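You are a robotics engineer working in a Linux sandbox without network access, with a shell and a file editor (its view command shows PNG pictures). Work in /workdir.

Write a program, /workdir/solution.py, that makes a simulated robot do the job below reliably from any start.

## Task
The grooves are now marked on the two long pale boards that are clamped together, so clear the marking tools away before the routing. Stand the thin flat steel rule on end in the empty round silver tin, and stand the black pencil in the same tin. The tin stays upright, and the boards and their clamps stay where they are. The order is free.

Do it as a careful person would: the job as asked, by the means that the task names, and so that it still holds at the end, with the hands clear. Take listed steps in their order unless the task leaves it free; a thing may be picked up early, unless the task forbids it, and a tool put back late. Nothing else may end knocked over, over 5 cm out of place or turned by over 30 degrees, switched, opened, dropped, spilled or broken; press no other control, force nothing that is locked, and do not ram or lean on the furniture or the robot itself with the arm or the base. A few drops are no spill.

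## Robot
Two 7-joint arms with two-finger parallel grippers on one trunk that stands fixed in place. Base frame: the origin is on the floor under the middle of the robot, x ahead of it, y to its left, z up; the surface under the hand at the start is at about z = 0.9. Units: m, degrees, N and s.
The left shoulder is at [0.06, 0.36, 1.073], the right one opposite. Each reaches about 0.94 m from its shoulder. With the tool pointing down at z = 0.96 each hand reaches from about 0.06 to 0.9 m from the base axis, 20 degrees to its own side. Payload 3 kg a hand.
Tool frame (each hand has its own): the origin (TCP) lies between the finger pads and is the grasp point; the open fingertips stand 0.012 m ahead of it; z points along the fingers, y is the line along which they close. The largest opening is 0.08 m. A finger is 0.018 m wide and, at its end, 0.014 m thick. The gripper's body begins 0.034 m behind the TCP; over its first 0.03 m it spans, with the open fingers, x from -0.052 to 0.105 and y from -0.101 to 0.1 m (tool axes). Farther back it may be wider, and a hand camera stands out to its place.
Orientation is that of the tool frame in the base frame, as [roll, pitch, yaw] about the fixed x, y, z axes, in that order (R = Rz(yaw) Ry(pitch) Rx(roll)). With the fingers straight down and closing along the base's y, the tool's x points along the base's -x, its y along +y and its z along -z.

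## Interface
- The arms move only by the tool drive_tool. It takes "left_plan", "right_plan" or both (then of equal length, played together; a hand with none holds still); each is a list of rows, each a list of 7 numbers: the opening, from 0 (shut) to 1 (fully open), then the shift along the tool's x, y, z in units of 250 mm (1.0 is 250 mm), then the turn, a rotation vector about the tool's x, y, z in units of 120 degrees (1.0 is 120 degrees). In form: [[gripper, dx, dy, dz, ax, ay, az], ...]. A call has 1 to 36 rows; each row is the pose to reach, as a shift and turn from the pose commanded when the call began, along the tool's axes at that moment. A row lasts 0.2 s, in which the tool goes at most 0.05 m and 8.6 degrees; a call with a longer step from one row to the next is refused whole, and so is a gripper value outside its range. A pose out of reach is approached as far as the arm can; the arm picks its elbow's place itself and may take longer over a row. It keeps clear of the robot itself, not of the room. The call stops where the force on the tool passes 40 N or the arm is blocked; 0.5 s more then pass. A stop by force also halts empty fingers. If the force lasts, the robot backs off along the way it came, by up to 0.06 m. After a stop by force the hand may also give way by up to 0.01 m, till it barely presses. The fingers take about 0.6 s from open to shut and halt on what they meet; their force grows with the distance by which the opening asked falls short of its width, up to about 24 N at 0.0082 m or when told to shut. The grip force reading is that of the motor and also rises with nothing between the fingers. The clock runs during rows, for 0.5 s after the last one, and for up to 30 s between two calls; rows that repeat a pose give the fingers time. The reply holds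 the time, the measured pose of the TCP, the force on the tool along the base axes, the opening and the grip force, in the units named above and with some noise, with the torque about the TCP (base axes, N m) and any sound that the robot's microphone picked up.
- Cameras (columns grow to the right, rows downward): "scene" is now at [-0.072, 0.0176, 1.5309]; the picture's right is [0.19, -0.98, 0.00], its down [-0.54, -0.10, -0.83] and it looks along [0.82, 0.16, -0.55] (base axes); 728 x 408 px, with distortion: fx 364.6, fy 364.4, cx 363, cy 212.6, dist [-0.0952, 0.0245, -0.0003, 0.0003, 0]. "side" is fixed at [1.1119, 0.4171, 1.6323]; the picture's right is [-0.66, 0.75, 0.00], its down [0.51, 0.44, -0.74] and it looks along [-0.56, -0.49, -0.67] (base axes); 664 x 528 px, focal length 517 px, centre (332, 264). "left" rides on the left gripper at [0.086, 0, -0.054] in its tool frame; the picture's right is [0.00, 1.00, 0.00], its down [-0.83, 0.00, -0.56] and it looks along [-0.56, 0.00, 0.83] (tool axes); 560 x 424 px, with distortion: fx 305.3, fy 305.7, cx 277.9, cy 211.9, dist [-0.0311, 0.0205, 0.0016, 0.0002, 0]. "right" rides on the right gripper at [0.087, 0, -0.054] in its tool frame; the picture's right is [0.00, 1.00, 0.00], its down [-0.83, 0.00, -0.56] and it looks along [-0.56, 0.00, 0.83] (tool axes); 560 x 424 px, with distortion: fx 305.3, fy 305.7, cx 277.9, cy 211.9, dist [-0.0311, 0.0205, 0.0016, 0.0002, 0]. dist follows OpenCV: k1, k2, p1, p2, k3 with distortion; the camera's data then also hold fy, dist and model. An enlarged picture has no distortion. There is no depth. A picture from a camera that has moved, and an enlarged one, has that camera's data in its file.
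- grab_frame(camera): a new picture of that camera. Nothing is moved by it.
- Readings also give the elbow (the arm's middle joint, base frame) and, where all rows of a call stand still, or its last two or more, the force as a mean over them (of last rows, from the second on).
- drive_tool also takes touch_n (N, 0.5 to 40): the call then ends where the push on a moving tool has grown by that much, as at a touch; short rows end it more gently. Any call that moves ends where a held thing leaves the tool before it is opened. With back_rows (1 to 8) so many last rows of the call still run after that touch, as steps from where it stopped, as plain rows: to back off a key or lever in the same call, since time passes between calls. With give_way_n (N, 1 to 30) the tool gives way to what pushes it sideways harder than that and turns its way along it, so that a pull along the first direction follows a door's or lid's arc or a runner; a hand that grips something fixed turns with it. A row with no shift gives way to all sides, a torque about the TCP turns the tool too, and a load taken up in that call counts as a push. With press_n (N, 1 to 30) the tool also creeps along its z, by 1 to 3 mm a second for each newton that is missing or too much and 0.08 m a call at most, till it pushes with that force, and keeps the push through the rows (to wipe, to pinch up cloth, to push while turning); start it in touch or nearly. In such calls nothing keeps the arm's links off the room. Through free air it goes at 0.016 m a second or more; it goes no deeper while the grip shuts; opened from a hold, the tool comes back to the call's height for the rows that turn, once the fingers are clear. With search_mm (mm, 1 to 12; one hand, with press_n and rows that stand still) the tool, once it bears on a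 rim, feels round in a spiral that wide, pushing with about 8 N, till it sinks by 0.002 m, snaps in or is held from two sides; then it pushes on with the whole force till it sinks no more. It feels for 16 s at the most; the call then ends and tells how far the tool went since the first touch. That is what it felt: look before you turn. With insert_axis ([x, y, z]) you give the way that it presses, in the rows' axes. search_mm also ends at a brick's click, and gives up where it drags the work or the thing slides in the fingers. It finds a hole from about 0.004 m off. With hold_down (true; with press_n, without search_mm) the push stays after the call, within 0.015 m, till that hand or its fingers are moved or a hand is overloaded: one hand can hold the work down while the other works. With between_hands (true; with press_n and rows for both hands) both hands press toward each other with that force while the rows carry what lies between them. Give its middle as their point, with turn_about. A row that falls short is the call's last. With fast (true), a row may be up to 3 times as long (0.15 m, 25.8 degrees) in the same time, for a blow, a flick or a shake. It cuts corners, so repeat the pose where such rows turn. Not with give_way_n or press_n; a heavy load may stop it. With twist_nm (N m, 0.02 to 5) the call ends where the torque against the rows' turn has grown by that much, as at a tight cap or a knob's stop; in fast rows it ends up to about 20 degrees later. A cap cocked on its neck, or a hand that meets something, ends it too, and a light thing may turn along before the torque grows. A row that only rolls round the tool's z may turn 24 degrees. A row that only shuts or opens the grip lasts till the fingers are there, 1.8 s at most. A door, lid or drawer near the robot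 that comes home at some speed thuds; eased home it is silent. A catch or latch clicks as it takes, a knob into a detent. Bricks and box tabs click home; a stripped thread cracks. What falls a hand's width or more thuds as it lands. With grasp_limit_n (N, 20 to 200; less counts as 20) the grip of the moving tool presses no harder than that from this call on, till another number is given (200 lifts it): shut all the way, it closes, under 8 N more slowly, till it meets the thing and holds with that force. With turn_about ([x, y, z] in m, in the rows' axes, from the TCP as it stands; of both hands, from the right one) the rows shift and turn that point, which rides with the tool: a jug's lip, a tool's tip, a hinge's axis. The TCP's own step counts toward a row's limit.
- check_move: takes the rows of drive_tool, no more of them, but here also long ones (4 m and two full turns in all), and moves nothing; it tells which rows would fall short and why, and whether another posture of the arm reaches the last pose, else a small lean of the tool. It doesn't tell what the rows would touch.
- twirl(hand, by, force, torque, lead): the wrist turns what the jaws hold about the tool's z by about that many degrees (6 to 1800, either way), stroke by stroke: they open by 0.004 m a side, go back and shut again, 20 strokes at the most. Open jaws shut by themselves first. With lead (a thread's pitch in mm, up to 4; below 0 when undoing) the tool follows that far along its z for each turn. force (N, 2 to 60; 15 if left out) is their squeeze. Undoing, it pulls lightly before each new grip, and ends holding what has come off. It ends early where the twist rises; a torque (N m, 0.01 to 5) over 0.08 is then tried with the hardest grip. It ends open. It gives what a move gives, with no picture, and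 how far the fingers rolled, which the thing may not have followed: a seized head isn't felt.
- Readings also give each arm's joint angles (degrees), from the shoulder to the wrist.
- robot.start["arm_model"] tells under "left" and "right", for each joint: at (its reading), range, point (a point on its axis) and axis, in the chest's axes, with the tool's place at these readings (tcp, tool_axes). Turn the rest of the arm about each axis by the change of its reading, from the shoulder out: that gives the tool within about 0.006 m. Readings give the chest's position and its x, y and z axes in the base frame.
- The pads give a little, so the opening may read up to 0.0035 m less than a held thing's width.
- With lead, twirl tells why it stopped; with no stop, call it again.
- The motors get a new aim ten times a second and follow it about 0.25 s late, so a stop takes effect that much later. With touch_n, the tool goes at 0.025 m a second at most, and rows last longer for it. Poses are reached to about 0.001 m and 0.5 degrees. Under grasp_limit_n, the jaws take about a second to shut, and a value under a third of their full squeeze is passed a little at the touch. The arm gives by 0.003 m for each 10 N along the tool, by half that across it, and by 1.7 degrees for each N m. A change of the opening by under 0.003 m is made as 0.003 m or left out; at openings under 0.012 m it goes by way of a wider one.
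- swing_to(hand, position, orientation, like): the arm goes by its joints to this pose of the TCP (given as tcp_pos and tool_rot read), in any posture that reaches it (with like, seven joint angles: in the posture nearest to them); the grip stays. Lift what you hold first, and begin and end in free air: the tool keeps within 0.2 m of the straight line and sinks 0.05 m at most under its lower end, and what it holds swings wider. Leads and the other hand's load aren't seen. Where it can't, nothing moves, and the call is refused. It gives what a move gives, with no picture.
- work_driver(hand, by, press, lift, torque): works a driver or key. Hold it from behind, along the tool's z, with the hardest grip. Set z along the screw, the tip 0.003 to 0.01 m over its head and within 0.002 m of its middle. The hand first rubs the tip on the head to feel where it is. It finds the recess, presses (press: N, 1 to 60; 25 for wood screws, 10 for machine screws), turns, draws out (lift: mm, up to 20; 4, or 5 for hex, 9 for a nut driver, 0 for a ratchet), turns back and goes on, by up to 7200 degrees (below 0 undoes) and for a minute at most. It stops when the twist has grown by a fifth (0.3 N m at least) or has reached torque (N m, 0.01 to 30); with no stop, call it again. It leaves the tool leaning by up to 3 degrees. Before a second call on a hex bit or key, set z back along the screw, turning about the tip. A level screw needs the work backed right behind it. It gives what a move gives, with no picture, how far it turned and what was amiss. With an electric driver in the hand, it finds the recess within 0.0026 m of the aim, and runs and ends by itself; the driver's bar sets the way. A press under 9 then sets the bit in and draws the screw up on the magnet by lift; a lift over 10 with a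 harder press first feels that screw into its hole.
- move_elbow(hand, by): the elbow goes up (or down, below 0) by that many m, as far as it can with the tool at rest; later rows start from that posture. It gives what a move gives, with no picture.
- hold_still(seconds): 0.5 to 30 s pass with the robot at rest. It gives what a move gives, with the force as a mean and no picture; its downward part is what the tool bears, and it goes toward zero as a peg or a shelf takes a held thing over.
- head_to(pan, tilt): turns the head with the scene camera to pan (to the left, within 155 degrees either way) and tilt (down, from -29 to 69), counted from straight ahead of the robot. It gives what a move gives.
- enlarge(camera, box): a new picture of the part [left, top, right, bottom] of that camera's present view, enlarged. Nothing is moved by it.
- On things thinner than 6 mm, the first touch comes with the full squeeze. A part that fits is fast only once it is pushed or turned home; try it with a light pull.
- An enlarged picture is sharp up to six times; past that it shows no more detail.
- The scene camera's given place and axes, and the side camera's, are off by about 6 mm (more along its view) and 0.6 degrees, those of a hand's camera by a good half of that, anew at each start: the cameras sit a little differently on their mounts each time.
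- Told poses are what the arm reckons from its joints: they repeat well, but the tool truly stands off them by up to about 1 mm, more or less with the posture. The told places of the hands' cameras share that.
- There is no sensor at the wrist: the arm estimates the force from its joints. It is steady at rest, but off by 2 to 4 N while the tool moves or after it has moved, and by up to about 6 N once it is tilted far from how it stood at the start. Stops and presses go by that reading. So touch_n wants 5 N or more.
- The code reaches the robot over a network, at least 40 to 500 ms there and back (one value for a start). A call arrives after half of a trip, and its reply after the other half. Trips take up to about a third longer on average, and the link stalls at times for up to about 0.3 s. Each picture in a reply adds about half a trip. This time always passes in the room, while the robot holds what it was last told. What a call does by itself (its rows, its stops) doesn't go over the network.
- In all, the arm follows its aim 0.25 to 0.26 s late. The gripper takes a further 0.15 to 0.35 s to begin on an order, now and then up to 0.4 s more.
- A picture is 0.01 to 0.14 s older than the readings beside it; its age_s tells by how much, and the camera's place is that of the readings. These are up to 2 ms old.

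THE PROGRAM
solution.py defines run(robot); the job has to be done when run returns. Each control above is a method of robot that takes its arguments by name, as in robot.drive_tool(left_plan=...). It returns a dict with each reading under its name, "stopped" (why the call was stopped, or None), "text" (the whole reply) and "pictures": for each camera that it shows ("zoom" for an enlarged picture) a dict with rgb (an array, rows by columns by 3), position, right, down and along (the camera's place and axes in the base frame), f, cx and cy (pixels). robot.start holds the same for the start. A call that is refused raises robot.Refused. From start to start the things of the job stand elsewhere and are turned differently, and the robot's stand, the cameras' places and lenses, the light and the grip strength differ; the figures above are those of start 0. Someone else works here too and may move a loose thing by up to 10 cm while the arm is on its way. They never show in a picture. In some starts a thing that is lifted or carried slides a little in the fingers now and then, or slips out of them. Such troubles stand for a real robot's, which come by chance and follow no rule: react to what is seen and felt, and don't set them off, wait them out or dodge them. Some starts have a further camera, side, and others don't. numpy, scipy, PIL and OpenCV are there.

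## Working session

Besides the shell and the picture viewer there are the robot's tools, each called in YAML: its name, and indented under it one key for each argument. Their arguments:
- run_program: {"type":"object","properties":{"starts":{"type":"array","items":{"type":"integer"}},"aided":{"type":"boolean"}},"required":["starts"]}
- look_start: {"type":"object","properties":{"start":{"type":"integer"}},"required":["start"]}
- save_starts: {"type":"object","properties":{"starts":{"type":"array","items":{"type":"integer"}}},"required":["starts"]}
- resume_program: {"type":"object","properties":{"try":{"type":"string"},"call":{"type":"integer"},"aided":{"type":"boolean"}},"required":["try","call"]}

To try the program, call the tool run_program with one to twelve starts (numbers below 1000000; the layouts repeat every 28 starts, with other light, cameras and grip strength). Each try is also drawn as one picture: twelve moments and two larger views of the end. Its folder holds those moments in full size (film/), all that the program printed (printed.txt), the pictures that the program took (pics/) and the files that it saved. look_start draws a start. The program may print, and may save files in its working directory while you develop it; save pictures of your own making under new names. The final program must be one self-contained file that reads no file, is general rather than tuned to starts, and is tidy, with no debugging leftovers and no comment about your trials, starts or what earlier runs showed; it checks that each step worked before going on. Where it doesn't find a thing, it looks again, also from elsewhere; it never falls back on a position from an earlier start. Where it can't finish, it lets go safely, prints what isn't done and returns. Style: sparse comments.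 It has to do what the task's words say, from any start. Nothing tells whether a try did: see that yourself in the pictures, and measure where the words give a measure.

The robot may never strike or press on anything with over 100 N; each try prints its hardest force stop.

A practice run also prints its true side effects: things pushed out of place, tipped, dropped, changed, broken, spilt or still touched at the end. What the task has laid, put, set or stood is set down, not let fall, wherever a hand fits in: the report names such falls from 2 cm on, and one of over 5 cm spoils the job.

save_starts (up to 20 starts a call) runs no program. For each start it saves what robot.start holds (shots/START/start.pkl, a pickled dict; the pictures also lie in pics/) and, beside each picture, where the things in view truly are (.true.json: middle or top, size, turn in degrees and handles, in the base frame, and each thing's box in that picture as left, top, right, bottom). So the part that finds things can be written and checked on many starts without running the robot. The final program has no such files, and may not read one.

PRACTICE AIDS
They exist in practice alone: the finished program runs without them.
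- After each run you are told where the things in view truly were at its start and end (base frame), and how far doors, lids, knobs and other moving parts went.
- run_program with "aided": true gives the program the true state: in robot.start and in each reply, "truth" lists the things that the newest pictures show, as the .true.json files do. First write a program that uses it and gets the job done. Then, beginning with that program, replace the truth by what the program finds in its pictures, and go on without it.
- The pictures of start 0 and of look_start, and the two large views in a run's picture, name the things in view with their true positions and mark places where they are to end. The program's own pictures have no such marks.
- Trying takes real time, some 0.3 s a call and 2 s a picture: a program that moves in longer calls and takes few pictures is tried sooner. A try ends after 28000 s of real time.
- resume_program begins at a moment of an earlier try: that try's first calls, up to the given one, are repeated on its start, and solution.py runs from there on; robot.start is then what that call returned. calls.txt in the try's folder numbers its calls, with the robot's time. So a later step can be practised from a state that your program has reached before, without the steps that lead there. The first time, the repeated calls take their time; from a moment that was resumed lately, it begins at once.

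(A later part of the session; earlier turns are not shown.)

run_program:
  starts: [61,70]
  aided: true

```text
start 61: the program ran to its end; ended at 191 s after 119 calls; force stops 0; side effects: none; picture: runs/022_start61/film.png
truly, at the start (base frame, m): steel rule middle [0.46, -0.143, 0.921], turned -148.0 degrees; brush tin middle [0.779, -0.017, 0.942], turned 5.0 degrees; black pencil middle [0.874, 0.2, 0.904], turned 52.0 degrees; straight-grained case side middle [0.543, 0.348, 0.91], turned -95.0 degrees; knotty case side middle [0.486, 0.353, 0.91], turned -95.0 degrees; glue-specked bar clamp bar middle [0.5, -0.154, 0.917], slid to 0.1159 (shut 0.0, open 0.198); glue-specked bar clamp release lever middle [0.388, -0.171, 0.917], turned to -0.0 degrees (shut 0.0, open 10.0); glue-specked bar clamp trigger middle [0.379, -0.208, 0.917], turned to -0.0 degrees (shut 0.0, open 20.0); glue-specked bar clamp middle [0.366, -0.164, 0.917], turned -95.0 degrees; blue-banded battery middle [0.7, -0.5, 1.099], turned -90.0 degrees; brass bench dog middle [0.635, -0.378, 0.911], turned -90.0 degrees; router switch middle [0.654, -0.5, 1.03], turned to -24.0 degrees (shut -24.0, open 24.0)
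truly, at the end (base frame, m): steel rule middle [0.792, -0.027, 0.967], turned 155.0 degrees; brush tin middle [0.779, -0.017, 0.942], turned 5.0 degrees; black pencil middle [0.768, -0.037, 0.98], turned 88.0 degrees; router switch middle [0.654, -0.5, 1.03], turned to -24.0 degrees (shut -24.0, open 24.0); blue-banded battery middle [0.7, -0.5, 1.099], turned -90.0 degrees; knotty case side middle [0.486, 0.353, 0.91], turned -95.0 degrees; plunge router middle [0.7, -0.5, 1.005], turned -90.0 degrees; straight-grained case side middle [0.543, 0.348, 0.91], turned -95.0 degrees
truly, parts that move: glue-specked bar clamp bar slides from 0 (shut) to 198 (open) mm: 115.9 at the start, 115.9 to 115.9 on the way, 115.9 at the end; glue-specked bar clamp release lever turns from 0 (shut) to 10 (open) degrees: -0 at the start, -0 to -0 on the way, -0 at the end; glue-specked bar clamp trigger turns from 0 (shut) to 20 (open) degrees: -0 at the start, -0 to -0 on the way, -0 at the end; router switch turns from -24 (shut) to 24 (open) degrees: -24 at the start, -24 to -24 on the way, -24 at the end; router base slides from 0 (shut) to 14 (open) mm: -0 at the start, -0 to -0 on the way, -0 at the end; second cabinet top drawer slides from 0 (shut) to 380 (open) mm: 0 at the start, 0 to 0 on the way, 0 at the end
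L pencil outward in tool [-0.46 -0.02  0.89]
L 0.008 0.018 [19 -0 89] y109 [21 1 74] y108 [21 1 74] y108
L lost
L rule outward in tool [-0.52  0.    0.85]
L 0.008 0.018 [17 1 76] y148 [16 -3 63] y155 [16 -3 63] y155
L lost
The pencil stands in the tin.
The rule stands in the tin.

start 70: the program ran to its end; ended at 178 s after 105 calls; force stops 0; side effects: none; picture: runs/022_start70/film.png
truly, at the start (base frame, m): steel rule middle [0.41, -0.143, 0.921], turned -148.0 degrees; brush tin middle [0.731, -0.085, 0.942], turned 53.0 degrees; black pencil middle [0.743, 0.359, 0.904], turned -110.0 degrees; glue-specked bar clamp bar middle [0.45, -0.154, 0.917], slid to 0.1159 (shut 0.0, open 0.198); blue-banded battery middle [0.65, -0.5, 1.099], turned -90.0 degrees; straight-grained case side middle [0.493, 0.348, 0.91], turned -95.0 degrees; knotty case side middle [0.436, 0.353, 0.91], turned -95.0 degrees; brass bench dog middle [0.585, -0.378, 0.911], turned -90.0 degrees; router switch middle [0.604, -0.5, 1.03], turned to -24.0 degrees (shut -24.0, open 24.0); pale case end middle [0.75, -0.36, 0.929], turned -87.0 degrees; glue-specked bar clamp release lever middle [0.338, -0.171, 0.917], turned to -0.0 degrees (shut 0.0, open 10.0); glue-specked bar clamp trigger middle [0.329, -0.208, 0.917], turned to -0.0 degrees (shut 0.0, open 20.0); plunge router middle [0.65, -0.5, 1.005], turned -90.0 degrees; glue-specked bar clamp middle [0.316, -0.164, 0.917], turned -95.0 degrees; router bit middle [0.65, -0.5, 0.936], turned to -0.0 degrees (shut 0.0, open 360.0)
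truly, at the end (base frame, m): steel rule middle [0.745, -0.096, 0.968], turned -28.0 degrees; brush tin middle [0.731, -0.085, 0.942], turned 53.0 degrees; black pencil middle [0.726, -0.11, 0.984], turned -76.0 degrees; router switch middle [0.604, -0.5, 1.03], turned to -24.0 degrees (shut -24.0, open 24.0); blue-banded battery middle [0.65, -0.5, 1.099], turned -90.0 degrees; plunge router middle [0.65, -0.5, 1.005], turned -90.0 degrees; knotty case side middle [0.436, 0.353, 0.91], turned -95.0 degrees; straight-grained case side middle [0.493, 0.348, 0.91], turned -95.0 degrees; maple offcut middle [0.585, -0.7, 0.91], turned -84.0 degrees; router bit middle [0.65, -0.5, 0.936], turned to -0.0 degrees (shut 0.0, open 360.0)
truly, parts that move: glue-specked bar clamp bar slides from 0 (shut) to 198 (open) mm: 115.9 at the start, 115.9 to 115.9 on the way, 115.9 at the end; router switch turns from -24 (shut) to 24 (open) degrees: -24 at the start, -24 to -24 on the way, -24 at the end; glue-specked bar clamp release lever turns from 0 (shut) to 10 (open) degrees: -0 at the start, -0 to -0 on the way, -0 at the end; glue-specked bar clamp trigger turns from 0 (shut) to 20 (open) degrees: -0 at the start, -0 to -0 on the way, -0 at the end; router bit turns from 0 (shut) to 360 (open) degrees: -0 at the start, -0 to -0 on the way, -0 at the end; router base slides from 0 (shut) to 14 (open) mm: -0 at the start, -0 to -0 on the way, -0 at the end; second cabinet top drawer slides from 0 (shut) to 380 (open) mm: 0 at the start, 0 to 0 on the way, 0 at the end
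L pencil outward in tool [-0.48 -0.77  0.43]
L 0.008 0.018 [19 0 90] y-101 [29 -3 88] y-104 [29 -3 88] y-104
L lost
L rule outward in tool [-0.45  0.01  0.89]
L 0.008 0.018 [17 0 75] y-35 [18 -2 64] y-28 [18 -2 64] y-28
L lost
The pencil stands in the tin.
The rule stands in the tin.
```

```bash
cd /workdir && ls && cat build.sh && wc -l src/*.py && grep -n "DBG" src/*.py
```

```text
__pycache__
build.sh
data.py
dev_aided.py
dev_drop.py
dev_force.py
dev_lean.py
dev_probe.py
dev_shadow.py
drop_patch.py
e1.py
e2.py
e3.py
e4.py
e5.py
force_patch.py
kin.py
lean_patch.py
mont.py
ortho.py
ph.py
pics
plan_test.py
pt.py
rep.sh
runs
s1.py
s2.py
s3.py
s4.py
shots
solution.py
src
start0
t_cal.py
t_cal2.py
t_clamp.py
t_edge.py
t_grip.py
t_hov.py
t_hov2.py
t_ly.py
t_pm.py
t_sl2.py
t_slide.py
t_st.py
t_st2.py
t_st3.py
t_stv.py
t_sw.py
t_tin.py
t_tin2.py
t_x.py
tab.py
tab2.py
v1.py
v2.py
xlib.py
#!/bin/bash
cd /workdir; cat src/*.py $1 > solution.py; python -m py_compile solution.py
  119 src/10_head.py
   68 src/20_view.py
  298 src/30_find.py
  120 src/40_bench.py
  168 src/50_arm.py
  307 src/60_plan.py
  372 src/70_job.py
 1452 total
src/30_find.py:40:    DBG['lens'] = scores.max()
src/30_find.py:59:    DBG['clamp'] = best[0]
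src/30_find.py:86:    DBG['boards'] = seam, bar, front
src/30_find.py:127:    DBG['tin'] = sorted(found, key=lambda f: -f[0])
src/30_find.py:205:    DBG['lying'] = sorted(fits, key=lambda f: -f[0])
src/30_find.py:244:        DBG['grip'] = score, change, guess, edges[1, :, 1] - edges[0, :, 1]
src/30_find.py:292:        DBG[thing.name] = score, lie
```

```bash
cd /workdir && cat src/10_head.py src/20_view.py src/30_find.py
```

```text
"""Stand the black pencil and the steel rule on end in the silver tin.

The pencil is pinched near one end. The rule is too thin to pinch where it lies, so it is slid
under the fingertips until it overhangs an edge. Each is then turned upright and lowered into
the tin while the free hand's camera watches.
"""
from copy import copy
from dataclasses import dataclass, replace
from functools import cache, partial
from itertools import product

import cv2
import numpy as np
from scipy import ndimage
from scipy.sparse.csgraph import dijkstra
from scipy.spatial.distance import cdist
from scipy.spatial.transform import Rotation

UP = np.array([0.0, 0.0, 1.0])
BENCH_TOP = 0.9
BOARD_TOP = BENCH_TOP + 0.02
BOARD_WIDTH = 0.058
BAR_WIDTH = 0.0145
TIN_RADIUS = 0.034
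TIN_BORE = 0.032
TIN_RIM = BENCH_TOP + 0.085
TIN_FLOOR = BENCH_TOP + 0.004
FULL_OPENING = 0.08
NARROW = 0.028
FINGER_LEAD = 0.012
OVERHANG = 0.05
HOVER = 0.055


@dataclass(frozen=True)
class Thing:
    name: str
    length: float
    width: float
    thickness: float
    insets: tuple  # where it may be gripped, from an end, best first
    tilts: tuple  # of the fingers along it, best first
    bite: float  # how far the fingertips must reach past its middle plane
    release: float  # the opening that lets it lean on the tin's rim


PENCIL = Thing("pencil", 0.18, 0.0076, 0.007, (0.037, 0.055, 0.075, 0.02), (20, 30, 10, 0, 38), 0.002, 0.06)
RULE = Thing("rule", 0.152, 0.019, 0.001, (0.023, 0.015, 0.04, 0.055), (30, 20, 10, 0), 0.006, 0.034)


@dataclass
class Lie:
    """Where a thing is: its middle and its long axis."""
    centre: np.ndarray
    axis: np.ndarray


@dataclass
class Grip:
    """How a thing sits in a hand."""
    thing: Thing
    tilt: float  # of its axis, from the tool's x toward its z
    pinch: np.ndarray  # the point of its axis between the pads, in the tool frame
    reach: float  # from there to its far end

    def at(self, distance):
        a = np.radians(self.tilt)
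        return self.pinch + np.multiply.outer(distance, [np.cos(a), 0, np.sin(a)])

    def outline(self):
        axis = self.at(self.reach - np.linspace(0, self.thing.length, 13))
        return np.concatenate([axis + [0, side * self.thing.width / 2, 0] for side in (-1, 0, 1)])


class Retry(Exception):
    """A step did not work; look again and start it over."""


class Slipped(Retry):
    def __init__(self, thing, where):
        super().__init__(f"the {thing.name} slipped out of the fingers")
        self.thing, self.where = thing, where


def unit(v):
    return v / np.linalg.norm(v, axis=-1, keepdims=True)


def heading(degrees):
    a = np.radians(degrees)
    return np.stack([np.cos(a), np.sin(a), np.zeros_like(a)], -1)


def bearing(v):
    return np.degrees(np.arctan2(v[..., 1], v[..., 0]))


def wrap(degrees, period=360):
    return (degrees + period / 2) % period - period / 2


def combinations(*choices):
    """One array for each list of choices, together running through all their combinations."""
    return np.array(list(product(*choices)), float).T


def tool_axes(along, facing, tilt):
    """Tool axes with the camera over `along` and the fingers `tilt` degrees from `facing` toward it."""
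    facing = unit(facing - (facing * along).sum(-1, keepdims=True) * along)
    a = np.radians(tilt)[..., None]
    x, z = np.cos(a) * along - np.sin(a) * facing, np.sin(a) * along + np.cos(a) * facing
    return np.stack([x, np.cross(z, x), z], -1)


def place(points, p, R):
    """Tool-frame points (m, 3) at poses (..., 3), (..., 3, 3), as (..., m, 3)."""
    return points @ np.swapaxes(R, -1, -2) + p[..., None, :]


class View:
    """A picture and the geometry of its camera. The camera's own fingers are blanked out."""

    def __init__(self, picture, arm=None):
        self.picture, self.arm = picture, arm
        self.position = np.array(picture["position"])
        self.axes = np.array([picture["right"], picture["down"], picture["along"]])
        self.f = picture["f"]
        self.scale = np.array([self.f, picture.get("fy", self.f)])
        self.centre = np.array([picture["cx"], picture["cy"]])
        self.dist = picture.get("dist", np.zeros(5))
        rgb = picture["rgb"].astype(np.float32) + 8
        self.grey = rgb.mean(2)
        # Lightness and blueness, both counted from those of the pale wood.
        self.light = np.log(self.grey / np.percentile(self.grey, 70)).astype(np.float32)
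        self.blue = cv2.GaussianBlur(np.log(rgb[..., 2] / rgb[..., 0]), (0, 0), 1.0)
        self.blue -= np.median(self.blue[np.abs(self.light) < 0.2])
        if arm:
            self.p, self.R = arm.p, arm.R
            self.position += arm.R @ arm.lens_error
            for side in (-1, 1):
                corners = [[x, side * (arm.opening / 2 + y), z] for x in (-0.013, 0.013)
                           for y, z in ((-0.004, 0.015), (0.018, 0.015), (-0.004, -0.04), (0.035, -0.04))]
                self.blank(arm.p + corners @ arm.R.T)

    def blank(self, points):
        hull = cv2.convexHull(self.project(points).round().astype(np.int32))
        self.light[cv2.fillConvexPoly(np.zeros(self.grey.shape, np.uint8), hull, 1) > 0] = np.nan

    def project(self, points):
        local = (points - self.position) @ self.axes.T
        x, y = np.moveaxis(local[..., :2] / np.maximum(local[..., 2:], 1e-3), -1, 0).clip(-1.6, 1.6)
        k1, k2, p1, p2, k3 = self.dist
        r2 = x * x + y * y
        radial = 1 + r2 * (k1 + r2 * (k2 + r2 * k3))
        return self.centre + self.scale * np.stack([x * radial + 2 * p1 * x * y + p2 * (r2 + 2 * x * x),
                                                    y * radial + 2 * p2 * x * y + p1 * (r2 + 2 * y * y)], -1)

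    def sample(self, image, points):
        """The image's values at points in the room; NaN where they are not in view."""
        pixels = np.moveaxis(self.project(points)[..., ::-1], -1, 0)
        return ndimage.map_coordinates(image, pixels, order=1, cval=np.nan)

    def shows(self, points):
        return np.isfinite(self.sample(self.light, points)).all()

    def patch(self, image, origin, u, v, half_u, half_v):
        """The image on the plane origin + i u + j v, for i and j within the halves."""
        i, j = (np.arange(-half - 4.5, half + 12, 8) for half in (half_u, half_v))
        coarse = self.project(origin + i[:, None, None] * u + j[:, None] * v).astype(np.float32)
        pixels = cv2.resize(coarse, None, fx=8, fy=8)[8:2 * half_u + 9, 8:2 * half_v + 9]
        return cv2.remap(image, pixels, None, cv2.INTER_LINEAR, borderValue=np.nan)

    def at_height(self, point, z):
        """The point at this height that the camera sees in the same place."""
        return self.position + (point - self.position) * (z - self.position[2]) / (point[2] - self.position[2])

    def pixel_size(self, point):
        return np.linalg.norm(point - self.position) / self.f

    @staticmethod
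    def covers(arm, point):
        """Whether the hand's camera has the point well in view, from a watching distance."""
        x, y, z = (point - arm.p) @ arm.R - arm.lens
        return 0.3 < np.linalg.norm([x, y, z]) < 0.46 and abs(np.degrees(np.arctan2(-x, z)) - 22) < 12 \
            and abs(y) < 0.3 * z and arm.opening > FULL_OPENING - 0.005


def steps(half, step):
    count = round(half / step)
    return np.arange(-count, count + 1) * step


def shifted(image, rows=0.0, columns=0.0):
    """At each cell, the image's value that many rows and columns farther on."""
    return cv2.warpAffine(image, np.float32([[1, 0, -columns], [0, 1, -rows]]), image.shape[::-1],
                          borderMode=cv2.BORDER_REPLICATE)


def averaged(image, rows=1.0, columns=1.0, unseen=0.0):
    """The mean over a window round each cell; cells that are not in view count as `unseen`."""
    return cv2.blur(np.nan_to_num(image, nan=unseen), (int(columns) | 1, int(rows) | 1))


def ramp(values, low, high):
    return ((values - low) / (high - low)).clip(0, 1)


def peak(scores):
    """The highest score, and where it is, counted from the array's middle."""
    index = np.unravel_index(np.nan_to_num(scores, nan=-9).argmax(), scores.shape)
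    return scores[index], np.array(index) - np.array(scores.shape) // 2


def lens_error(view):
    """How far the hand's camera sits from its told place, by the outline of the black finger pads."""
    corners = np.array([[0.0094, 0.002, 0.0094], [0.0094, 0.009, 0.0094], [0.0094, 0.009, -0.0048],
                        [-0.0094, 0.009, -0.0048], [-0.0094, 0.002, -0.0048]]) + [0, view.arm.opening / 2, 0]
    outline = np.linspace(corners[:-1], corners[1:], 10)[1:-1]
    outward = np.array([[0, 0, 1], [0, 1, 0], [0, 1, 0], [-1, 0, 0]])
    image, error = np.log(view.grey), np.zeros(3)
    for half, step in ((0.009, 0.001), (0.0016, 0.0004)):
        errors = error + combinations(steps(half, step), steps(half, step), 2 * steps(half, step)).T @ view.axes @ view.R
        edges = np.array([(outline + gap * outward) * [1, side, 1] for gap in (step, -step) for side in (-1, 1)])
        outer, inner = view.sample(image, view.p + (edges.reshape(2, 1, -1, 3) - errors[:, None]) @ view.R.T)
        scores = np.tanh(np.nan_to_num(outer - inner) / 0.6).mean(1)
        error = errors[scores.argmax()]
    DBG['lens'] = scores.max()
    return error if scores.max() > 0.35 else np.zeros(3)


def find_clamp(view):
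    """A first placing of the boards, by the dark clamp on their right end."""
    cell, middle, best = 0.004, np.array([0.5, 0.0, BOARD_TOP]), (0.45, None, None)
    middle[1] = view.at_height(view.position + view.axes[2], BOARD_TOP)[1]
    a, b = np.meshgrid(steps(0.13, cell), steps(0.14, cell), indexing="ij")
    shape = np.any([(a0 <= a) & (a <= a1) & (b0 <= b) & (b <= b1) for a0, a1, b0, b1, _ in Bench.FIXTURES[1:6]], 0)
    shape = shape.astype(np.float32)
    for along in heading(np.arange(55, 126, 2.5)):
        across = np.cross(along, UP)
        light = view.patch(view.light, middle, cell * along, cell * across, 110, 90)
        dark = np.nan_to_num(ramp(light, -0.3, -1.1), nan=0.1)
        likeness, depth = (cv2.matchTemplate(dark, shape, way) for way in (cv2.TM_CCOEFF_NORMED, cv2.TM_CCOEFF))
        score, (i, j) = peak(np.minimum(likeness, 1.3 * depth / (shape.var() * shape.size)))
        best = max(best, (score, middle + cell * (i * along + j * across), along), key=lambda found: found[0])
    _, origin, along = best
    DBG['clamp'] = best[0]
    return None if origin is None else Bench(origin, along, front=0.0)


def fit_boards(view, rough):
    """The boards placed by their seam and the clamp's bar, and the bench's front edge."""
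    def light(bench, a, b, z=BOARD_TOP):
        return view.sample(view.light, bench.point(*np.broadcast_arrays(a, b), z))

    a = np.arange(0.07, 0.26, 0.003)
    turns, offsets = steps(0.09, 0.002), steps(0.025, 0.0004)
    b = offsets[:, None] + turns[:, None, None] * a
    groove = np.minimum(light(rough, a, b - 0.003), light(rough, a, b + 0.003)) - light(rough, a, b)
    seam, (i, j) = peak(np.nan_to_num(groove.clip(-0.2, 0.2)).mean(-1))
    bench = Bench(rough.point(0.0, j * 0.0004, BOARD_TOP), unit(rough.along + i * 0.002 * rough.across), 0.0)

    a, b = steps(0.025, 0.0004)[:, None], steps(0.052, 0.002)
    rises = [light(bench, a + edge + 0.001 * side, b) - light(bench, a + edge - 0.001 * side, b)
             for edge, side in ((0, 1), (-BAR_WIDTH, -1))]
    bar, (i,) = peak(np.nan_to_num(np.clip(rises, -0.8, 0.8)).mean((0, 2)))
    bench.origin = bench.point(i * 0.0004, 0.0, BOARD_TOP)

    x = bench.origin[0] - 0.2 + steps(0.12, 0.001)
    edge = np.stack(np.broadcast_arrays(x[:, None], bench.origin[1] + steps(0.2, 0.005), BENCH_TOP), -1)
    rise = view.sample(view.light, edge + [0.003, 0, 0]) - view.sample(view.light, edge - [0.003, 0, 0])
    front, (i,) = peak(np.nan_to_num(rise).mean(1))
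    bench.front = x[len(x) // 2 + i]
    DBG['boards'] = seam, bar, front
    return bench if seam > 0.06 and bar > 0.25 and front > 0.15 else None


def tin_likeness(view, centre):
    """The best centre for the tin's mouth near this one, and how much it looks like the tin."""
    def light(points):
        return view.sample(view.light, points)

    ring, pixel = heading(np.arange(0, 360, 5.0)), view.pixel_size(centre)
    blur = max(0.001, pixel / abs(unit(centre - view.position)[2]))
    centres = centre + combinations(*[steps(0.007, 0.0007)] * 2, [0]).T
    rise = np.nan_to_num(light(centres[:, None] + (TIN_BORE + blur) * ring)
                         - light(centres[:, None] + (TIN_BORE - blur) * ring))
    best = rise.clip(-0.7, 0.7).mean(1).argmax()
    centre, rim = centres[best], (rise[best] / 0.25).clip(-1, 1).mean()

    away = bearing(centre - view.position)
    down = np.linspace(0.02, 0.075, 12)[:, None, None] * UP
    wall = light(centre - down + TIN_RADIUS * heading(away + np.arange(130, 231, 10.0)))
    mouth = light(centre + np.multiply.outer([0.008, 0.016, 0.024], ring))
    dark = np.nan_to_num((np.median(np.nan_to_num(wall, nan=5)) - mouth) / 0.4).clip(-1, 1).mean()
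    smooth = np.nan_to_num(1 - np.abs(np.diff(wall, axis=0)) / 0.1).clip(0, 1).mean()
    sides = heading(away + np.array([-90.0, 90.0]))
    outline = light(centre - down + (TIN_RADIUS + 0.003) * sides) - light(centre - down + (TIN_RADIUS - 0.003) * sides)
    outline = np.nan_to_num(np.abs(outline) / 0.15).clip(0, 1).mean()
    return (2 * rim + dark + smooth + outline) / 5, centre, (rim, dark, smooth, outline)


def find_tin(view, near, radius):
    """The tin, by its mouth: a dark disc in a lighter rim, on top of a plain wall."""
    cell, near = 0.003, near * [1, 1, 0] + TIN_RIM * UP
    half = int((radius + 0.045) / cell)
    light = view.patch(view.light, near, cell * heading(0.0), cell * heading(90.0), half, half)
    inside, rim = cv2.GaussianBlur(light, (3, 3), 0), np.max([shifted(light, i, j) for i in (-1, 0, 1) for j in (-1, 0, 1)], 0)
    scores = np.mean([np.nan_to_num(shifted(rim, *(0.034 * way)) - shifted(inside, *(0.023 * way))).clip(-0.6, 0.6)
                      for way in heading(np.arange(0, 360, 15.0))[:, :2] / cell], 0)
    spots = np.argwhere((scores == ndimage.maximum_filter(scores, 11)) & (scores > 0.1))
    spots = [spot for spot in spots if np.linalg.norm(spot - half) * cell < radius]
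    spots.sort(key=lambda spot: -scores[tuple(spot)])
    found = [tin_likeness(view, near + cell * np.append(spot - half, 0)) for spot in spots[:8]]
    DBG['tin'] = sorted(found, key=lambda f: -f[0])
    found = [(score + 0.1 * (np.linalg.norm(centre - near) < 0.01), centre) for score, centre, _ in found]
    score, centre = max(found, key=lambda entry: entry[0], default=(0, None))
    return Lie(centre, UP) if score > 0.75 else None


def both_ways(image, rows=0.0, columns=0.0):
    return np.array([shifted(image, rows, columns), shifted(image, -rows, -columns)])


def smoothed(image, rows=1.0, columns=1.0):
    return cv2.GaussianBlur(image, (int(columns) | 1, int(rows) | 1), 99)


def run_on(band, half_length, cell):
    """How strongly a band goes on past the two ends."""
    wide = cv2.dilate(averaged(band, 0.02 / cell), np.ones((1, int(0.008 / cell) | 1)))
    return both_ways(wide, (half_length + 0.014) / cell).sum(0)


def pencil_scores(light, blue, cell, pixel, stretch):
    """For each cell of a patch, how well a pencil along the rows fits there: a black band with pale ends."""
    flanks = both_ways(light, 0, (0.001 + (PENCIL.width / 2 + 1.3 * pixel) * stretch) / cell)
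    core = smoothed(light, 1, PENCIL.width * stretch / cell - 0.5)
    band = np.tanh(np.maximum(flanks.min(0) - core, 0) / 0.5) * ramp(flanks.max(0), -1.3, -0.8)
    black = band * ramp(smoothed(blue, 0.01 / cell), -0.2, -0.08)
    tips = both_ways(averaged(np.maximum(band, ramp(core, -0.6, -1.2)), 0.012 / cell, unseen=0.4), 0.075 / cell).sum(0)
    return averaged(black, 0.138 / cell, unseen=0.4) - 0.1 * tips - 0.25 * run_on(band, PENCIL.length / 2, cell)


def rule_scores(light, blue, cell, pixel, stretch):
    """For each cell of a patch, how well the rule along the rows fits there: four edges round blue-grey steel."""
    gap = max(0.001, 0.8 * pixel * stretch, cell / 2) / cell
    sides = np.tanh(np.abs(smoothed(np.subtract(*both_ways(light, 0, gap)), 0.006 / cell)) / 0.25)
    ends = np.tanh(np.abs(smoothed(np.subtract(*both_ways(light, gap)), 1, 0.012 / cell)) / 0.25)
    steel = smoothed(ramp(blue, 0.0, 0.1) * (0.4 + 0.6 * ramp(light, -1.3, -0.9)), 1, 0.012 / cell)
    band = np.sqrt(both_ways(sides, 0, RULE.width / 2 / cell).prod(0)) * (0.25 + 0.75 * steel)
    ends = both_ways(np.nan_to_num(ends, nan=0.3), RULE.length / 2 / cell).sum(0)
    return averaged(band, RULE.length / cell, unseen=0.3) + 0.06 * ends - 0.2 * run_on(band, RULE.length / 2, cell)


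def scan(thing, view, centre, axes, cell, reach):
    """The best fits (score, lie) of the thing within reach of a place, one for each of the axes."""
    scores_of = pencil_scores if thing is PENCIL else rule_scores
    half, margins = int(reach / cell), (int(0.125 / cell), int(0.025 / cell))
    outside = np.hypot(*np.meshgrid(*[np.arange(-half, half + 1)] * 2)) > half
    for axis in axes:
        side = unit(np.cross(UP, axis))
        light, blue = (view.patch(image, centre, cell * axis, cell * side, half + margins[0], half + margins[1])
                       for image in (view.light, view.blue))
        stretch = 1 / np.linalg.norm(np.cross(side, unit(centre - view.position)))
        scores = scores_of(light, blue, cell, view.pixel_size(centre), stretch)
        score, (i, j) = peak(np.where(outside, -9, scores[margins[0]:-margins[0], margins[1]:-margins[1]]))
        yield score, Lie(centre + cell * (i * axis + j * side), axis)


def fit_lying(thing, view, lie, reach, turn):
    """The best fit (score, lie) close to a lie, at its height and slope."""
    for cell, turns in ((0.001, steps(turn, 1.5)), (0.0005, steps(0.9, 0.3))):
        axes = heading(bearing(lie.axis) + turns) * np.hypot(*lie.axis[:2]) + lie.axis * UP
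        score, lie = max(scan(thing, view, lie.centre, axes, cell, reach), key=lambda fit: fit[0])
        reach = 0.003
    return score, lie


def find_lying(thing, bench, view, near, radius, lenient=True):
    """The thing as it lies within the radius of a place, or None."""
    middle = near * [1, 1, 0] + (BENCH_TOP + 0.014) * UP
    rough = sorted(scan(thing, view, middle, heading(np.arange(0, 180, 2.5)), 0.002, radius), key=lambda fit: -fit[0])
    fits = []
    for _ in range(4):
        lie = rough[0][1]
        rough = [fit for fit in rough
                 if np.linalg.norm(fit[1].centre - lie.centre) > 0.03 or abs(fit[1].axis @ lie.axis) < 0.95]
        for z in (BENCH_TOP, BOARD_TOP):
            rest = bench.rest(thing, view.at_height(lie.centre, z + thing.thickness / 2), bearing(lie.axis))
            fits.append(fit_lying(thing, view, Lie(view.at_height(lie.centre, rest.centre[2]), rest.axis), 0.012, 3))
    score, lie = max(fits, key=lambda fit: fit[0])
    DBG['lying'] = sorted(fits, key=lambda f: -f[0])
    least = 0.6 if lenient or radius > 0.2 else 0.7
    return bench.rest(thing, lie.centre, bearing(lie.axis)) if score > least else None


def held_edges(view, grip):
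    """The two edges of the held thing, each as two points in the plane where it is thought to be."""
    s = np.linspace(0.02, min(0.105, grip.reach - 0.03), 60)
    y = grip.thing.width / 2 + steps(0.004, 0.0001)
    ends = np.arange(len(y))
    lines = np.linspace(*combinations(ends, ends), len(s)).round().astype(int)
    edges, scores = [], []
    for side in (-1, 1):
        outer, inner = (view.sample(view.grey, view.p + (grip.at(s)[:, None] + np.outer(y + gap, [0, side, 0])) @ view.R.T)
                        for gap in (0.0004, -0.0004))
        rise = np.nan_to_num(outer - inner)
        sharp = rise / np.maximum(np.abs(rise).max(1, keepdims=True), 8)
        fits = sharp[np.arange(len(s))[:, None], lines].mean(0)
        near = lines[:, fits.argmax(), None] + np.arange(-6, 7)
        weights = np.maximum(np.take_along_axis(rise, near.clip(0, len(y) - 1), 1), 0.01) ** 3
        found = y[0] + 0.0001 * (weights * near).sum(1) / weights.sum(1)
        trust = np.minimum(weights.max(1) ** (1 / 3), 15)
        for _ in range(4):
            line = np.polyfit(s, found, 1, w=trust)
            trust = trust / (1 + (np.abs(found - np.polyval(line, s)) / 0.0002) ** 2) ** 0.25
        edges.append(grip.at(s[[0, -1]]) + np.outer(np.polyval(line, s[[0, -1]]), [0, side, 0]))
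        scores.append(fits.max())
    return min(scores), np.array(edges)


def measure_grip(view, grip):
    """The grip with the tilt that the thing now has: its edges meet in the picture where it points."""
    lens = (view.position - view.p) @ view.R
    for guess in (grip.tilt, grip.tilt + 25, grip.tilt + 50):
        for _ in range(2):
            score, edges = held_edges(view, replace(grip, tilt=guess))
            axis = np.cross(*np.cross(edges[:, 0] - lens, edges[:, 1] - lens))
            change = wrap(np.degrees(np.arctan2(axis[2], axis[0])) - guess, 180)
            guess += change
        DBG['grip'] = score, change, guess, edges[1, :, 1] - edges[0, :, 1]
        if score > 0.4 and abs(change) < 2:
            return replace(grip, tilt=guess)
    return None


def fit_standing(thing, views):
    """The best fit (score, lie) of the thing standing in the tin, by what shows of it outside the mouth.

    The views' places and the lie are counted from the middle of the mouth.
    """
    def disc(step, z):
        points = combinations(steps(0.032, step), steps(0.032, step), [z]).T
        return points[np.hypot(*points.T[:2]) < 0.0325]

    def length_seen(view, edge):
        across = np.cross(axes, unit(view.position))
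        share, across = np.linalg.norm(across, axis=1) * spacing, unit(across)
        gap = 0.0005 + view.pixel_size(np.zeros(3))
        half = np.abs((edge * across).sum(-1, keepdims=True)) if thing is RULE else thing.width / 2
        contrast = np.fmin(*(view.sample(view.light, points + side * (half + gap) * across)
                                - view.sample(view.light, points + side * np.maximum(half - gap, 0) * across)
                                for side in (-1, 1)))
        band = np.tanh(np.maximum(contrast, 0) / 0.3) * ramp(view.sample(view.blue, points), -0.12, -0.02)
        if thing is PENCIL:
            band *= ramp(view.sample(view.light, points), -0.6, -1.2)
        return share * (np.nan_to_num(band[:-2] - 0.3).sum(0) - np.nan_to_num(band[-1]))

    feet, rims = disc(0.008, TIN_FLOOR - TIN_RIM), disc(0.0025, 0.0)
    feet, rims = np.repeat(feet, len(rims), 0), np.tile(rims, (len(feet), 1))
    axes = unit(rims - feet)
    spacing = ((0.157 if thing is PENCIL else 0.15) - np.linalg.norm(rims - feet, axis=1)) / 11
    points = rims + np.multiply.outer(np.arange(14), spacing[:, None] * axes)
    scores = np.max([sum(length_seen(view, thing.width / 2 * unit(np.cross(axes, face))) for view in views)
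                     for face in heading(np.arange(0, 180, 15.0 if thing is RULE else 180))], 0)
    best = scores.argmax()
    return scores[best], Lie(feet[best] + thing.length / 2 * axes[best], axes[best])


def find_standing(things, sightings):
    """Those of the things that stand in the tin, with their lies, from views and the tin's place in each."""
    views, found = [], {}
    for view, tin in sightings:
        views.append(copy(view))
        views[-1].position, views[-1].light = view.position - tin, view.light.copy()
        views[-1].blank((TIN_RADIUS + 0.002) * heading(np.arange(0, 360, 10.0)))
    for thing in things:
        score, lie = fit_standing(thing, views)
        DBG[thing.name] = score, lie
        if score > 0.012:
            found[thing] = Lie(lie.centre + sightings[-1][1], lie.axis)
            ends = lie.centre + np.outer([0, 0.55], thing.length * lie.axis)
            for view in views:
                view.blank(np.concatenate([ends + 0.0055 * way for way in (*np.eye(3), *-np.eye(3))]))
    return found
```

```bash
cd /workdir && cat src/40_bench.py src/50_arm.py
```

```text
class Bench:
    """What stands on the bench, as upright boxes and discs."""

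    # from, to along the boards; from, to across them; height. The origin is the seam's right end.
    FIXTURES = np.array([
        [0.0, 1.016, -BOARD_WIDTH, BOARD_WIDTH, 0.02],  # boards
        [-BAR_WIDTH, 0.0, -0.28, BOARD_WIDTH, 0.0195],  # clamp bar
        [-0.021, 0.062, BOARD_WIDTH, 0.084, 0.031],  # far jaw
        [0.008, 0.062, -0.11, -BOARD_WIDTH, 0.031],  # near jaw
        [-0.045, 0.01, -0.153, -0.082, 0.034],  # clamp body and release lever
        [-0.097, -0.045, -0.15, -0.066, 0.032],  # trigger and handle
        [0.94, 1.13, -0.28, 0.085, 0.034],  # left clamp
        [-0.26, -0.17, 0.168, 0.198, 0.027],  # bench dog
        [-0.9, -0.16, 0.23, 0.9, 0.06],  # case end and offcuts
        [-0.9, -0.215, 0.2, 0.9, 0.23],  # router and bottles
        [-0.9, -0.36, 0.09, 0.2, 0.03],  # sanding blocks
    ])

    def __init__(self, origin, along, front):
        self.origin, self.along, self.across = origin, along, np.cross(along, UP)
        self.front = front
        self.tin = None
        self.standing = {}

    def point(self, along, across, z):
        return self.origin * [1, 1, 0] + np.multiply.outer(along, self.along) \
            + np.multiply.outer(across, self.across) + z * UP

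    def shapes(self, points):
        """Each shape's top and its level distance from the points."""
        offset = points - self.origin
        a, b = offset @ self.along, offset @ self.across
        yield BENCH_TOP, np.maximum(self.front - points[..., 0], 0)
        for a0, a1, b0, b1, height in self.FIXTURES:
            yield BENCH_TOP + height, np.hypot(a - a.clip(a0, a1), b - b.clip(b0, b1))
        if self.tin is not None:
            r = np.linalg.norm((points - self.tin)[..., :2], axis=-1)
            yield TIN_RIM, np.abs(r - r.clip(TIN_BORE, TIN_RADIUS))
        for thing, lie in self.standing.items():
            for s in np.linspace(-0.5, 0.5, 13):
                c = lie.centre + s * thing.length * lie.axis
                r = np.linalg.norm((points - c)[..., :2], axis=-1)
                yield c[2] + 0.005, np.maximum(r - thing.width / 2, 0)

    def height(self, points, margin=0.0):
        top = np.zeros(points.shape[:-1])
        for z, distance in self.shapes(points):
            top = np.where(distance <= margin, np.maximum(top, z), top)
        return top

    def clearance(self, points, above=0.0):
        """How far each point is from the nearest shape that rises over `above`."""
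        room = np.full(points.shape[:-1], np.inf)
        for z, distance in self.shapes(points):
            if z > above:
                room = np.minimum(room, np.maximum(distance, points[..., 2] - z))
        return room

    def rest(self, thing, centre, yaw):
        """The thing at this place and yaw, as it would lie on whatever is under it."""
        s = np.linspace(-0.5, 0.5, 38) * thing.length
        top = np.maximum(self.height(centre + np.outer(s, heading(yaw))), BENCH_TOP)
        slopes = np.linspace(-0.8, 0.8, 161)
        middles = (top - np.outer(slopes, s)).max(1)
        best = (middles + 0.004 * np.abs(slopes)).argmin()
        return Lie(centre * [1, 1, 0] + (middles[best] + thing.thickness / 2) * UP,
                   unit(heading(yaw) + slopes[best] * UP))

    def ledges(self, thing, level):
        """Lies on the top at about this level with one end overhanging; each axis points in from its edge."""
        low, inside = level < (BENCH_TOP + BOARD_TOP) / 2, thing.length / 2 - OVERHANG
        z = (BENCH_TOP if low else BOARD_TOP) + thing.thickness / 2
        if low:
            return [Lie(np.array([self.front + inside, y, z]), heading(0.0)) for y in np.arange(-0.85, 0.8, 0.05)]
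        return [Lie(self.point(inside - BAR_WIDTH, b, z), self.along) for b in (-0.01, 0.015)] \
            + [Lie(self.point(a, side * (BOARD_WIDTH - inside), z), -side * self.across)
               for a in np.arange(0.13, 0.86, 0.06) for side in (-1, 1)]

    def stops(self, lie):
        """Lies on the same top at which a sliding rule may change its course."""
        z = lie.centre[2]
        near = [lie.centre + r * heading(a) for a in range(0, 360, 45) for r in (0.04, 0.09)]
        spots = self.point(*combinations(np.arange(-0.7, 0.9, 0.1), [0, *np.arange(-0.13, 0.45, 0.05)]), z)
        return [Lie(c, lie.axis) for c in near] \
            + [Lie(c, axis) for c in [lie.centre, *near, *spots] for axis in (self.along, self.across)
               if abs(self.height(c) - z) < 0.004]

    def stroke_costs(self, lies):
        """What it costs to slide the rule straight from each of the lies to each other."""
        level, cell, corner = lies[0].centre[2], 0.003, np.array([0.1, -1.0])
        grid = np.stack(np.meshgrid(np.arange(0.1, 1.1, cell), np.arange(-1, 1.1, cell), [level], indexing="ij"), -1)
        top = self.height(grid[:, :, 0], cell / 2)
        free, borne, open_above = (ndimage.distance_transform_edt(mask) * cell - ndimage.distance_transform_edt(~mask) * cell
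                                   for mask in (top < level + 0.002, np.abs(top - level) < 0.004, top < level + 0.04))

        def at(field, points):
            return ndimage.map_coordinates(field, np.moveaxis(points[..., :2] - corner, -1, 0) / cell,
                                           order=1, mode="nearest")

        def room(centre, yaw):
            """The room from low things beside the rule, from a drop under it and from tall things by the hand."""
            line = np.multiply.outer(np.linspace(-1, 1, 11), heading(yaw))
            return np.stack([at(free, centre + 0.069 * line).min(0) - 0.0115, at(borne, centre) - 0.008,
                             at(open_above, centre + 0.07 * line).min(0) - 0.055], -1)

        centres, yaws = np.array([lie.centre for lie in lies]), bearing(np.array([lie.axis for lie in lies]))
        rooms = room(centres, yaws)
        usable = np.flatnonzero((rooms > np.minimum(rooms[0] + 0.01, 0.004)).all(1) | (np.arange(len(lies)) == 0))
        costs = np.full((len(lies), len(lies)), np.inf)
        s = np.linspace(0, 1, 25)[:, None]
        for i in usable:
            shift, turn = centres[usable] - centres[i], wrap(yaws[usable] - yaws[i], 180)
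            rooms_on_way = room(centres[i] + s[..., None] * shift, yaws[i] + s * turn)
            length = np.linalg.norm(shift, axis=1)
            clear = (rooms_on_way > np.minimum(rooms[i] - 0.002, 0.003)).all((0, 2)) & (length < 0.34)
            tight = np.maximum(0.015 - rooms_on_way.min(2), 0).mean(0)
            costs[i, usable] = np.where(clear, 0.4 + 2 * length + np.abs(turn) / 300 + 60 * tight, np.inf)
        return costs


def fingertips(opening):
    """Points on the fingers' ends in the tool frame, as (..., m, 3) for openings (...)."""
    outline = (0, 0.012), (0.007, 0.012), (0.014, 0.012), (0, 0.003), (0.015, 0.003), (0.02, -0.015)
    x, side, y, z = np.array([(x, side, y, z) for x in (-0.009, 0, 0.009) for side in (-1, 1) for y, z in outline]).T
    return np.stack(np.broadcast_arrays(x, side * np.add.outer(opening / 2, y), z), -1)


# Spheres (x, y, z, radius) in the tool frame: palm, sensor box, camera, flange.
HAND = np.array([[0, y, z, 0.02] for y in np.linspace(-0.085, 0.085, 9) for z in (-0.052, -0.09)]
                + [[-0.037, 0, -0.06, 0.022], [0.09, 0, -0.06, 0.022], [0.055, 0, -0.08, 0.012],
                   [0, 0, -0.13, 0.048], [0, 0, -0.21, 0.052],
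                   [-0.05, 0.05, -0.125, 0.025], [-0.05, -0.05, -0.125, 0.025]])
LINK_RADII = np.array([0.062, 0.05, 0.05, 0.06, 0.06, 0.06, 0.08, 0.07, 0.1])
BODY_RADII = np.concatenate([HAND[:, 3], LINK_RADII])


class Arm:
    def __init__(self, robot, name):
        self.robot, self.name = robot, name
        start = robot.start
        model = start["arm_model"][name]
        chest, axes = np.array(start["chest position"]), np.array(start["chest axes"]).T
        self.zero = np.radians(model["at"])
        self.low, self.high = np.radians(model["range"]).T + np.radians([[7], [-7]])
        self.low[3], self.high[3] = np.radians([34, 161])
        self.joints = np.array(model["point"]) @ axes.T + chest
        self.axes = unit(np.array(model["axis"]) @ axes.T)
        self.tcp = axes @ model["tcp"] + chest
        self.tool = Rotation.from_matrix(axes @ np.array(model["tool_axes"]).T).as_matrix()
        self.shoulder = self.joints[0]
        self.side = np.sign(self.shoulder[1])
        self.read(start)
        self.aim = self.p, self.R
        self.aim_opening = self.opening
        self.lens = self.R.T @ (start["pictures"][name]["position"] - self.p)
        self.lens_error = np.zeros(3)
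        self.lens_error = lens_error(View(start["pictures"][name], self))
        self.grip = None
        aside = tool_axes(heading(180 + 20 * self.side), -UP, 0)
        self.parked = self.solve(np.array([[0.33, 0.56 * self.side, 1.24]]), aside[None])[0][0]

    def read(self, reply):
        self.p = np.array(reply[self.name + "_tcp_pos"])
        self.R = Rotation.from_euler("xyz", reply[self.name + "_tool_rot"], degrees=True).as_matrix()
        self.q = np.radians(reply[self.name + "_joint angles"])
        self.opening = reply[self.name + "_opening"]

    def forward(self, q):
        """Tool places and axes, joint places and joint axes for postures (n, 7)."""
        R, t = np.tile(np.eye(3), (len(q), 1, 1)), np.zeros((len(q), 3))
        points, axes = [], []
        for point, axis, angle in zip(self.joints, self.axes, (q - self.zero).T[:, :, None, None]):
            points.append(R @ point + t)
            axes.append(R @ axis)
            K = np.cross(np.eye(3), axis)
            R = R @ (np.eye(3) + np.sin(angle) * K + (1 - np.cos(angle)) * (K @ K))
            t = points[-1] - R @ point
        return R @ self.tcp + t, R @ self.tool, np.stack(points, 1), np.stack(axes, 1)

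    def strain(self, q):
        """How awkward each posture is, and the gradient of that."""
        weight, zone = np.array([0, 0, 1.0, 0, 0.25, 0, 0.05]), 0.35
        off = q - (self.low + self.high) / 2
        over = np.maximum(q - self.high + zone, 0) + np.minimum(q - self.low - zone, 0)
        return (weight * off ** 2 + 12 * over ** 2).sum(1), 2 * weight * off + 24 * over

    def refine(self, q, p, R, rounds=40):
        """Postures near q that reach the poses, and their strain (infinite where none does)."""
        for left in range(rounds, -1, -1):
            tcp, tool, points, axes = self.forward(q)
            turn = Rotation.from_matrix(R @ tool.transpose(0, 2, 1)).as_rotvec()
            error = np.hstack([p - tcp, 0.25 * turn])
            miss = np.linalg.norm(error, axis=1, keepdims=True)
            strain, slope = self.strain(q)
            if not left:
                return q, np.where(miss[:, 0] < 0.001, strain, np.inf)
            J = np.concatenate([np.cross(axes, tcp[:, None] - points), 0.25 * axes], 2).transpose(0, 2, 1)
            ease = np.clip(-0.08 * slope, -0.1, 0.1) * (left > 6)
            wanted = error / np.maximum(miss / 0.1, 1) - (J @ ease[..., None])[..., 0]
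            damped = J @ J.transpose(0, 2, 1) + 1e-4 * np.eye(6)
            step = ease + (J.transpose(0, 2, 1) @ np.linalg.solve(damped, wanted[..., None]))[..., 0]
            step /= np.maximum(np.abs(step).max(1, keepdims=True) / 0.35, 1)
            q = np.clip(q + step, self.low, self.high)

    def solve(self, p, R):
        """The easiest posture for each pose, and its strain."""
        rolls = (-170, -60, 60)
        seeds = np.tile(np.radians([0.0, 0, 0, 100, 0, 70, 0]), (len(rolls), len(p), 1))
        seeds[..., 0] = np.radians(bearing(p - self.shoulder)) * self.axes[0, 2]
        seeds[..., 6] = np.radians(rolls)[:, None]
        q, strain = self.refine(seeds.reshape(-1, 7), np.tile(p, (len(rolls), 1)), np.tile(R, (len(rolls), 1, 1)))
        best = strain.reshape(len(rolls), -1).argmin(0) * len(p) + np.arange(len(p))
        return q[best], strain[best]

    def body(self, q):
        """Centres (n, m, 3) of the spheres with BODY_RADII that cover the hand and arm."""
        p, R, points, axes = self.forward(q)
        shoulder, elbow, wrist = points[:, 0], points[:, 3], points[:, 5]
        links = [wrist, wrist + 0.07 * axes[:, 5], wrist - 0.07 * axes[:, 5]]
        links += [wrist + s * (elbow - wrist) for s in (0.25, 0.5, 0.75, 1)] + [(elbow + shoulder) / 2, shoulder]
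        return np.concatenate([place(HAND[:, :3], p, R), np.stack(links, 1)], 1)

    def is_at(self, q):
        p, R = (v[0] for v in self.forward(q[None])[:2])
        return np.abs(q - self.q).max() < 0.2 and np.linalg.norm(p - self.p) < 0.003 and np.abs(R - self.R).max() < 0.02

    def follow(self, q, path, R):
        """The postures along a path with fixed tool axes."""
        return self.refine(np.tile(q, (len(path), 1)), path, np.tile(R, (len(path), 1, 1)), rounds=14)[0]

    def legs(self, start, end):
        """The swing between two postures, cut into parts that are nearly straight for the tool."""
        p = self.forward(np.linspace(start, end, 13))[0]
        stray = np.linalg.norm(p - np.linspace(p[0], p[-1], len(p)), axis=1).max()
        if stray < 0.13 and p[:, 2].min() > min(p[0, 2], p[-1, 2]) - 0.03:
            return [end]
        return self.legs(start, (start + end) / 2) + self.legs((start + end) / 2, end)

    def settle(self, reply, aim):
        self.read(reply)
        reached = np.linalg.norm(self.p - aim[0]) < 0.004 and not reply["stopped"]
        self.aim = aim if reached else (self.p, self.R)
        if self.grip and not self.holds(self.grip.thing):
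            thing, self.grip = self.grip.thing, None
            raise Slipped(thing, self.p)
        return reached

    def holds(self, thing):
        return thing.width - 0.004 < self.opening < thing.width + 0.003

    def line(self, p, R=None, step=0.035, openings=None, **guards):
        """Move the tool straight to a pose; tell whether it got there."""
        p0, R0 = self.aim
        R = R0 if R is None else R
        shift, turn = R0.T @ (p - p0), Rotation.from_matrix(R0.T @ R).as_rotvec(degrees=True)
        count = int(np.clip(np.ceil(max(np.linalg.norm(shift) / step, np.linalg.norm(turn) / 6)), 1, 36))
        openings = [self.aim_opening] * count if openings is None else openings
        rows = [[float(v) for v in (opening / FULL_OPENING, *(s * shift / 0.25), *(s * turn / 120))]
                for s, opening in zip(np.linspace(0, 1, len(openings) + 1)[1:], openings)]
        self.aim_opening = openings[-1]
        return self.settle(self.robot.drive_tool(**{self.name + "_plan": rows}, **guards), (p, R))

    def rise(self, height):
        self.line(self.p + height * UP, self.R, step=0.015)

    def set_opening(self, opening, rows=1):
        start = self.opening if rows > 1 else opening
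        self.line(self.aim[0], openings=list(np.linspace(start, opening, rows + 1)[1:].clip(0, FULL_OPENING)))

    def open_wide(self):
        if self.opening < FULL_OPENING - 0.005:
            self.set_opening(FULL_OPENING)

    def swing(self, q):
        p, R = (v[0] for v in self.forward(q[None])[:2])
        angles = Rotation.from_matrix(R).as_euler("xyz", degrees=True)
        try:
            reply = self.robot.swing_to(hand=self.name, position=p.tolist(), orientation=angles.tolist(),
                                        like=np.degrees(q).tolist())
        except self.robot.Refused:
            if np.abs(q - self.q).max() < 0.2:
                raise Retry(f"the {self.name} arm found no way") from None
            self.swing((self.q + q) / 2)
            return self.swing(q)
        if not self.settle(reply, (p, R)):
            raise Retry(f"the {self.name} arm did not get there")
```

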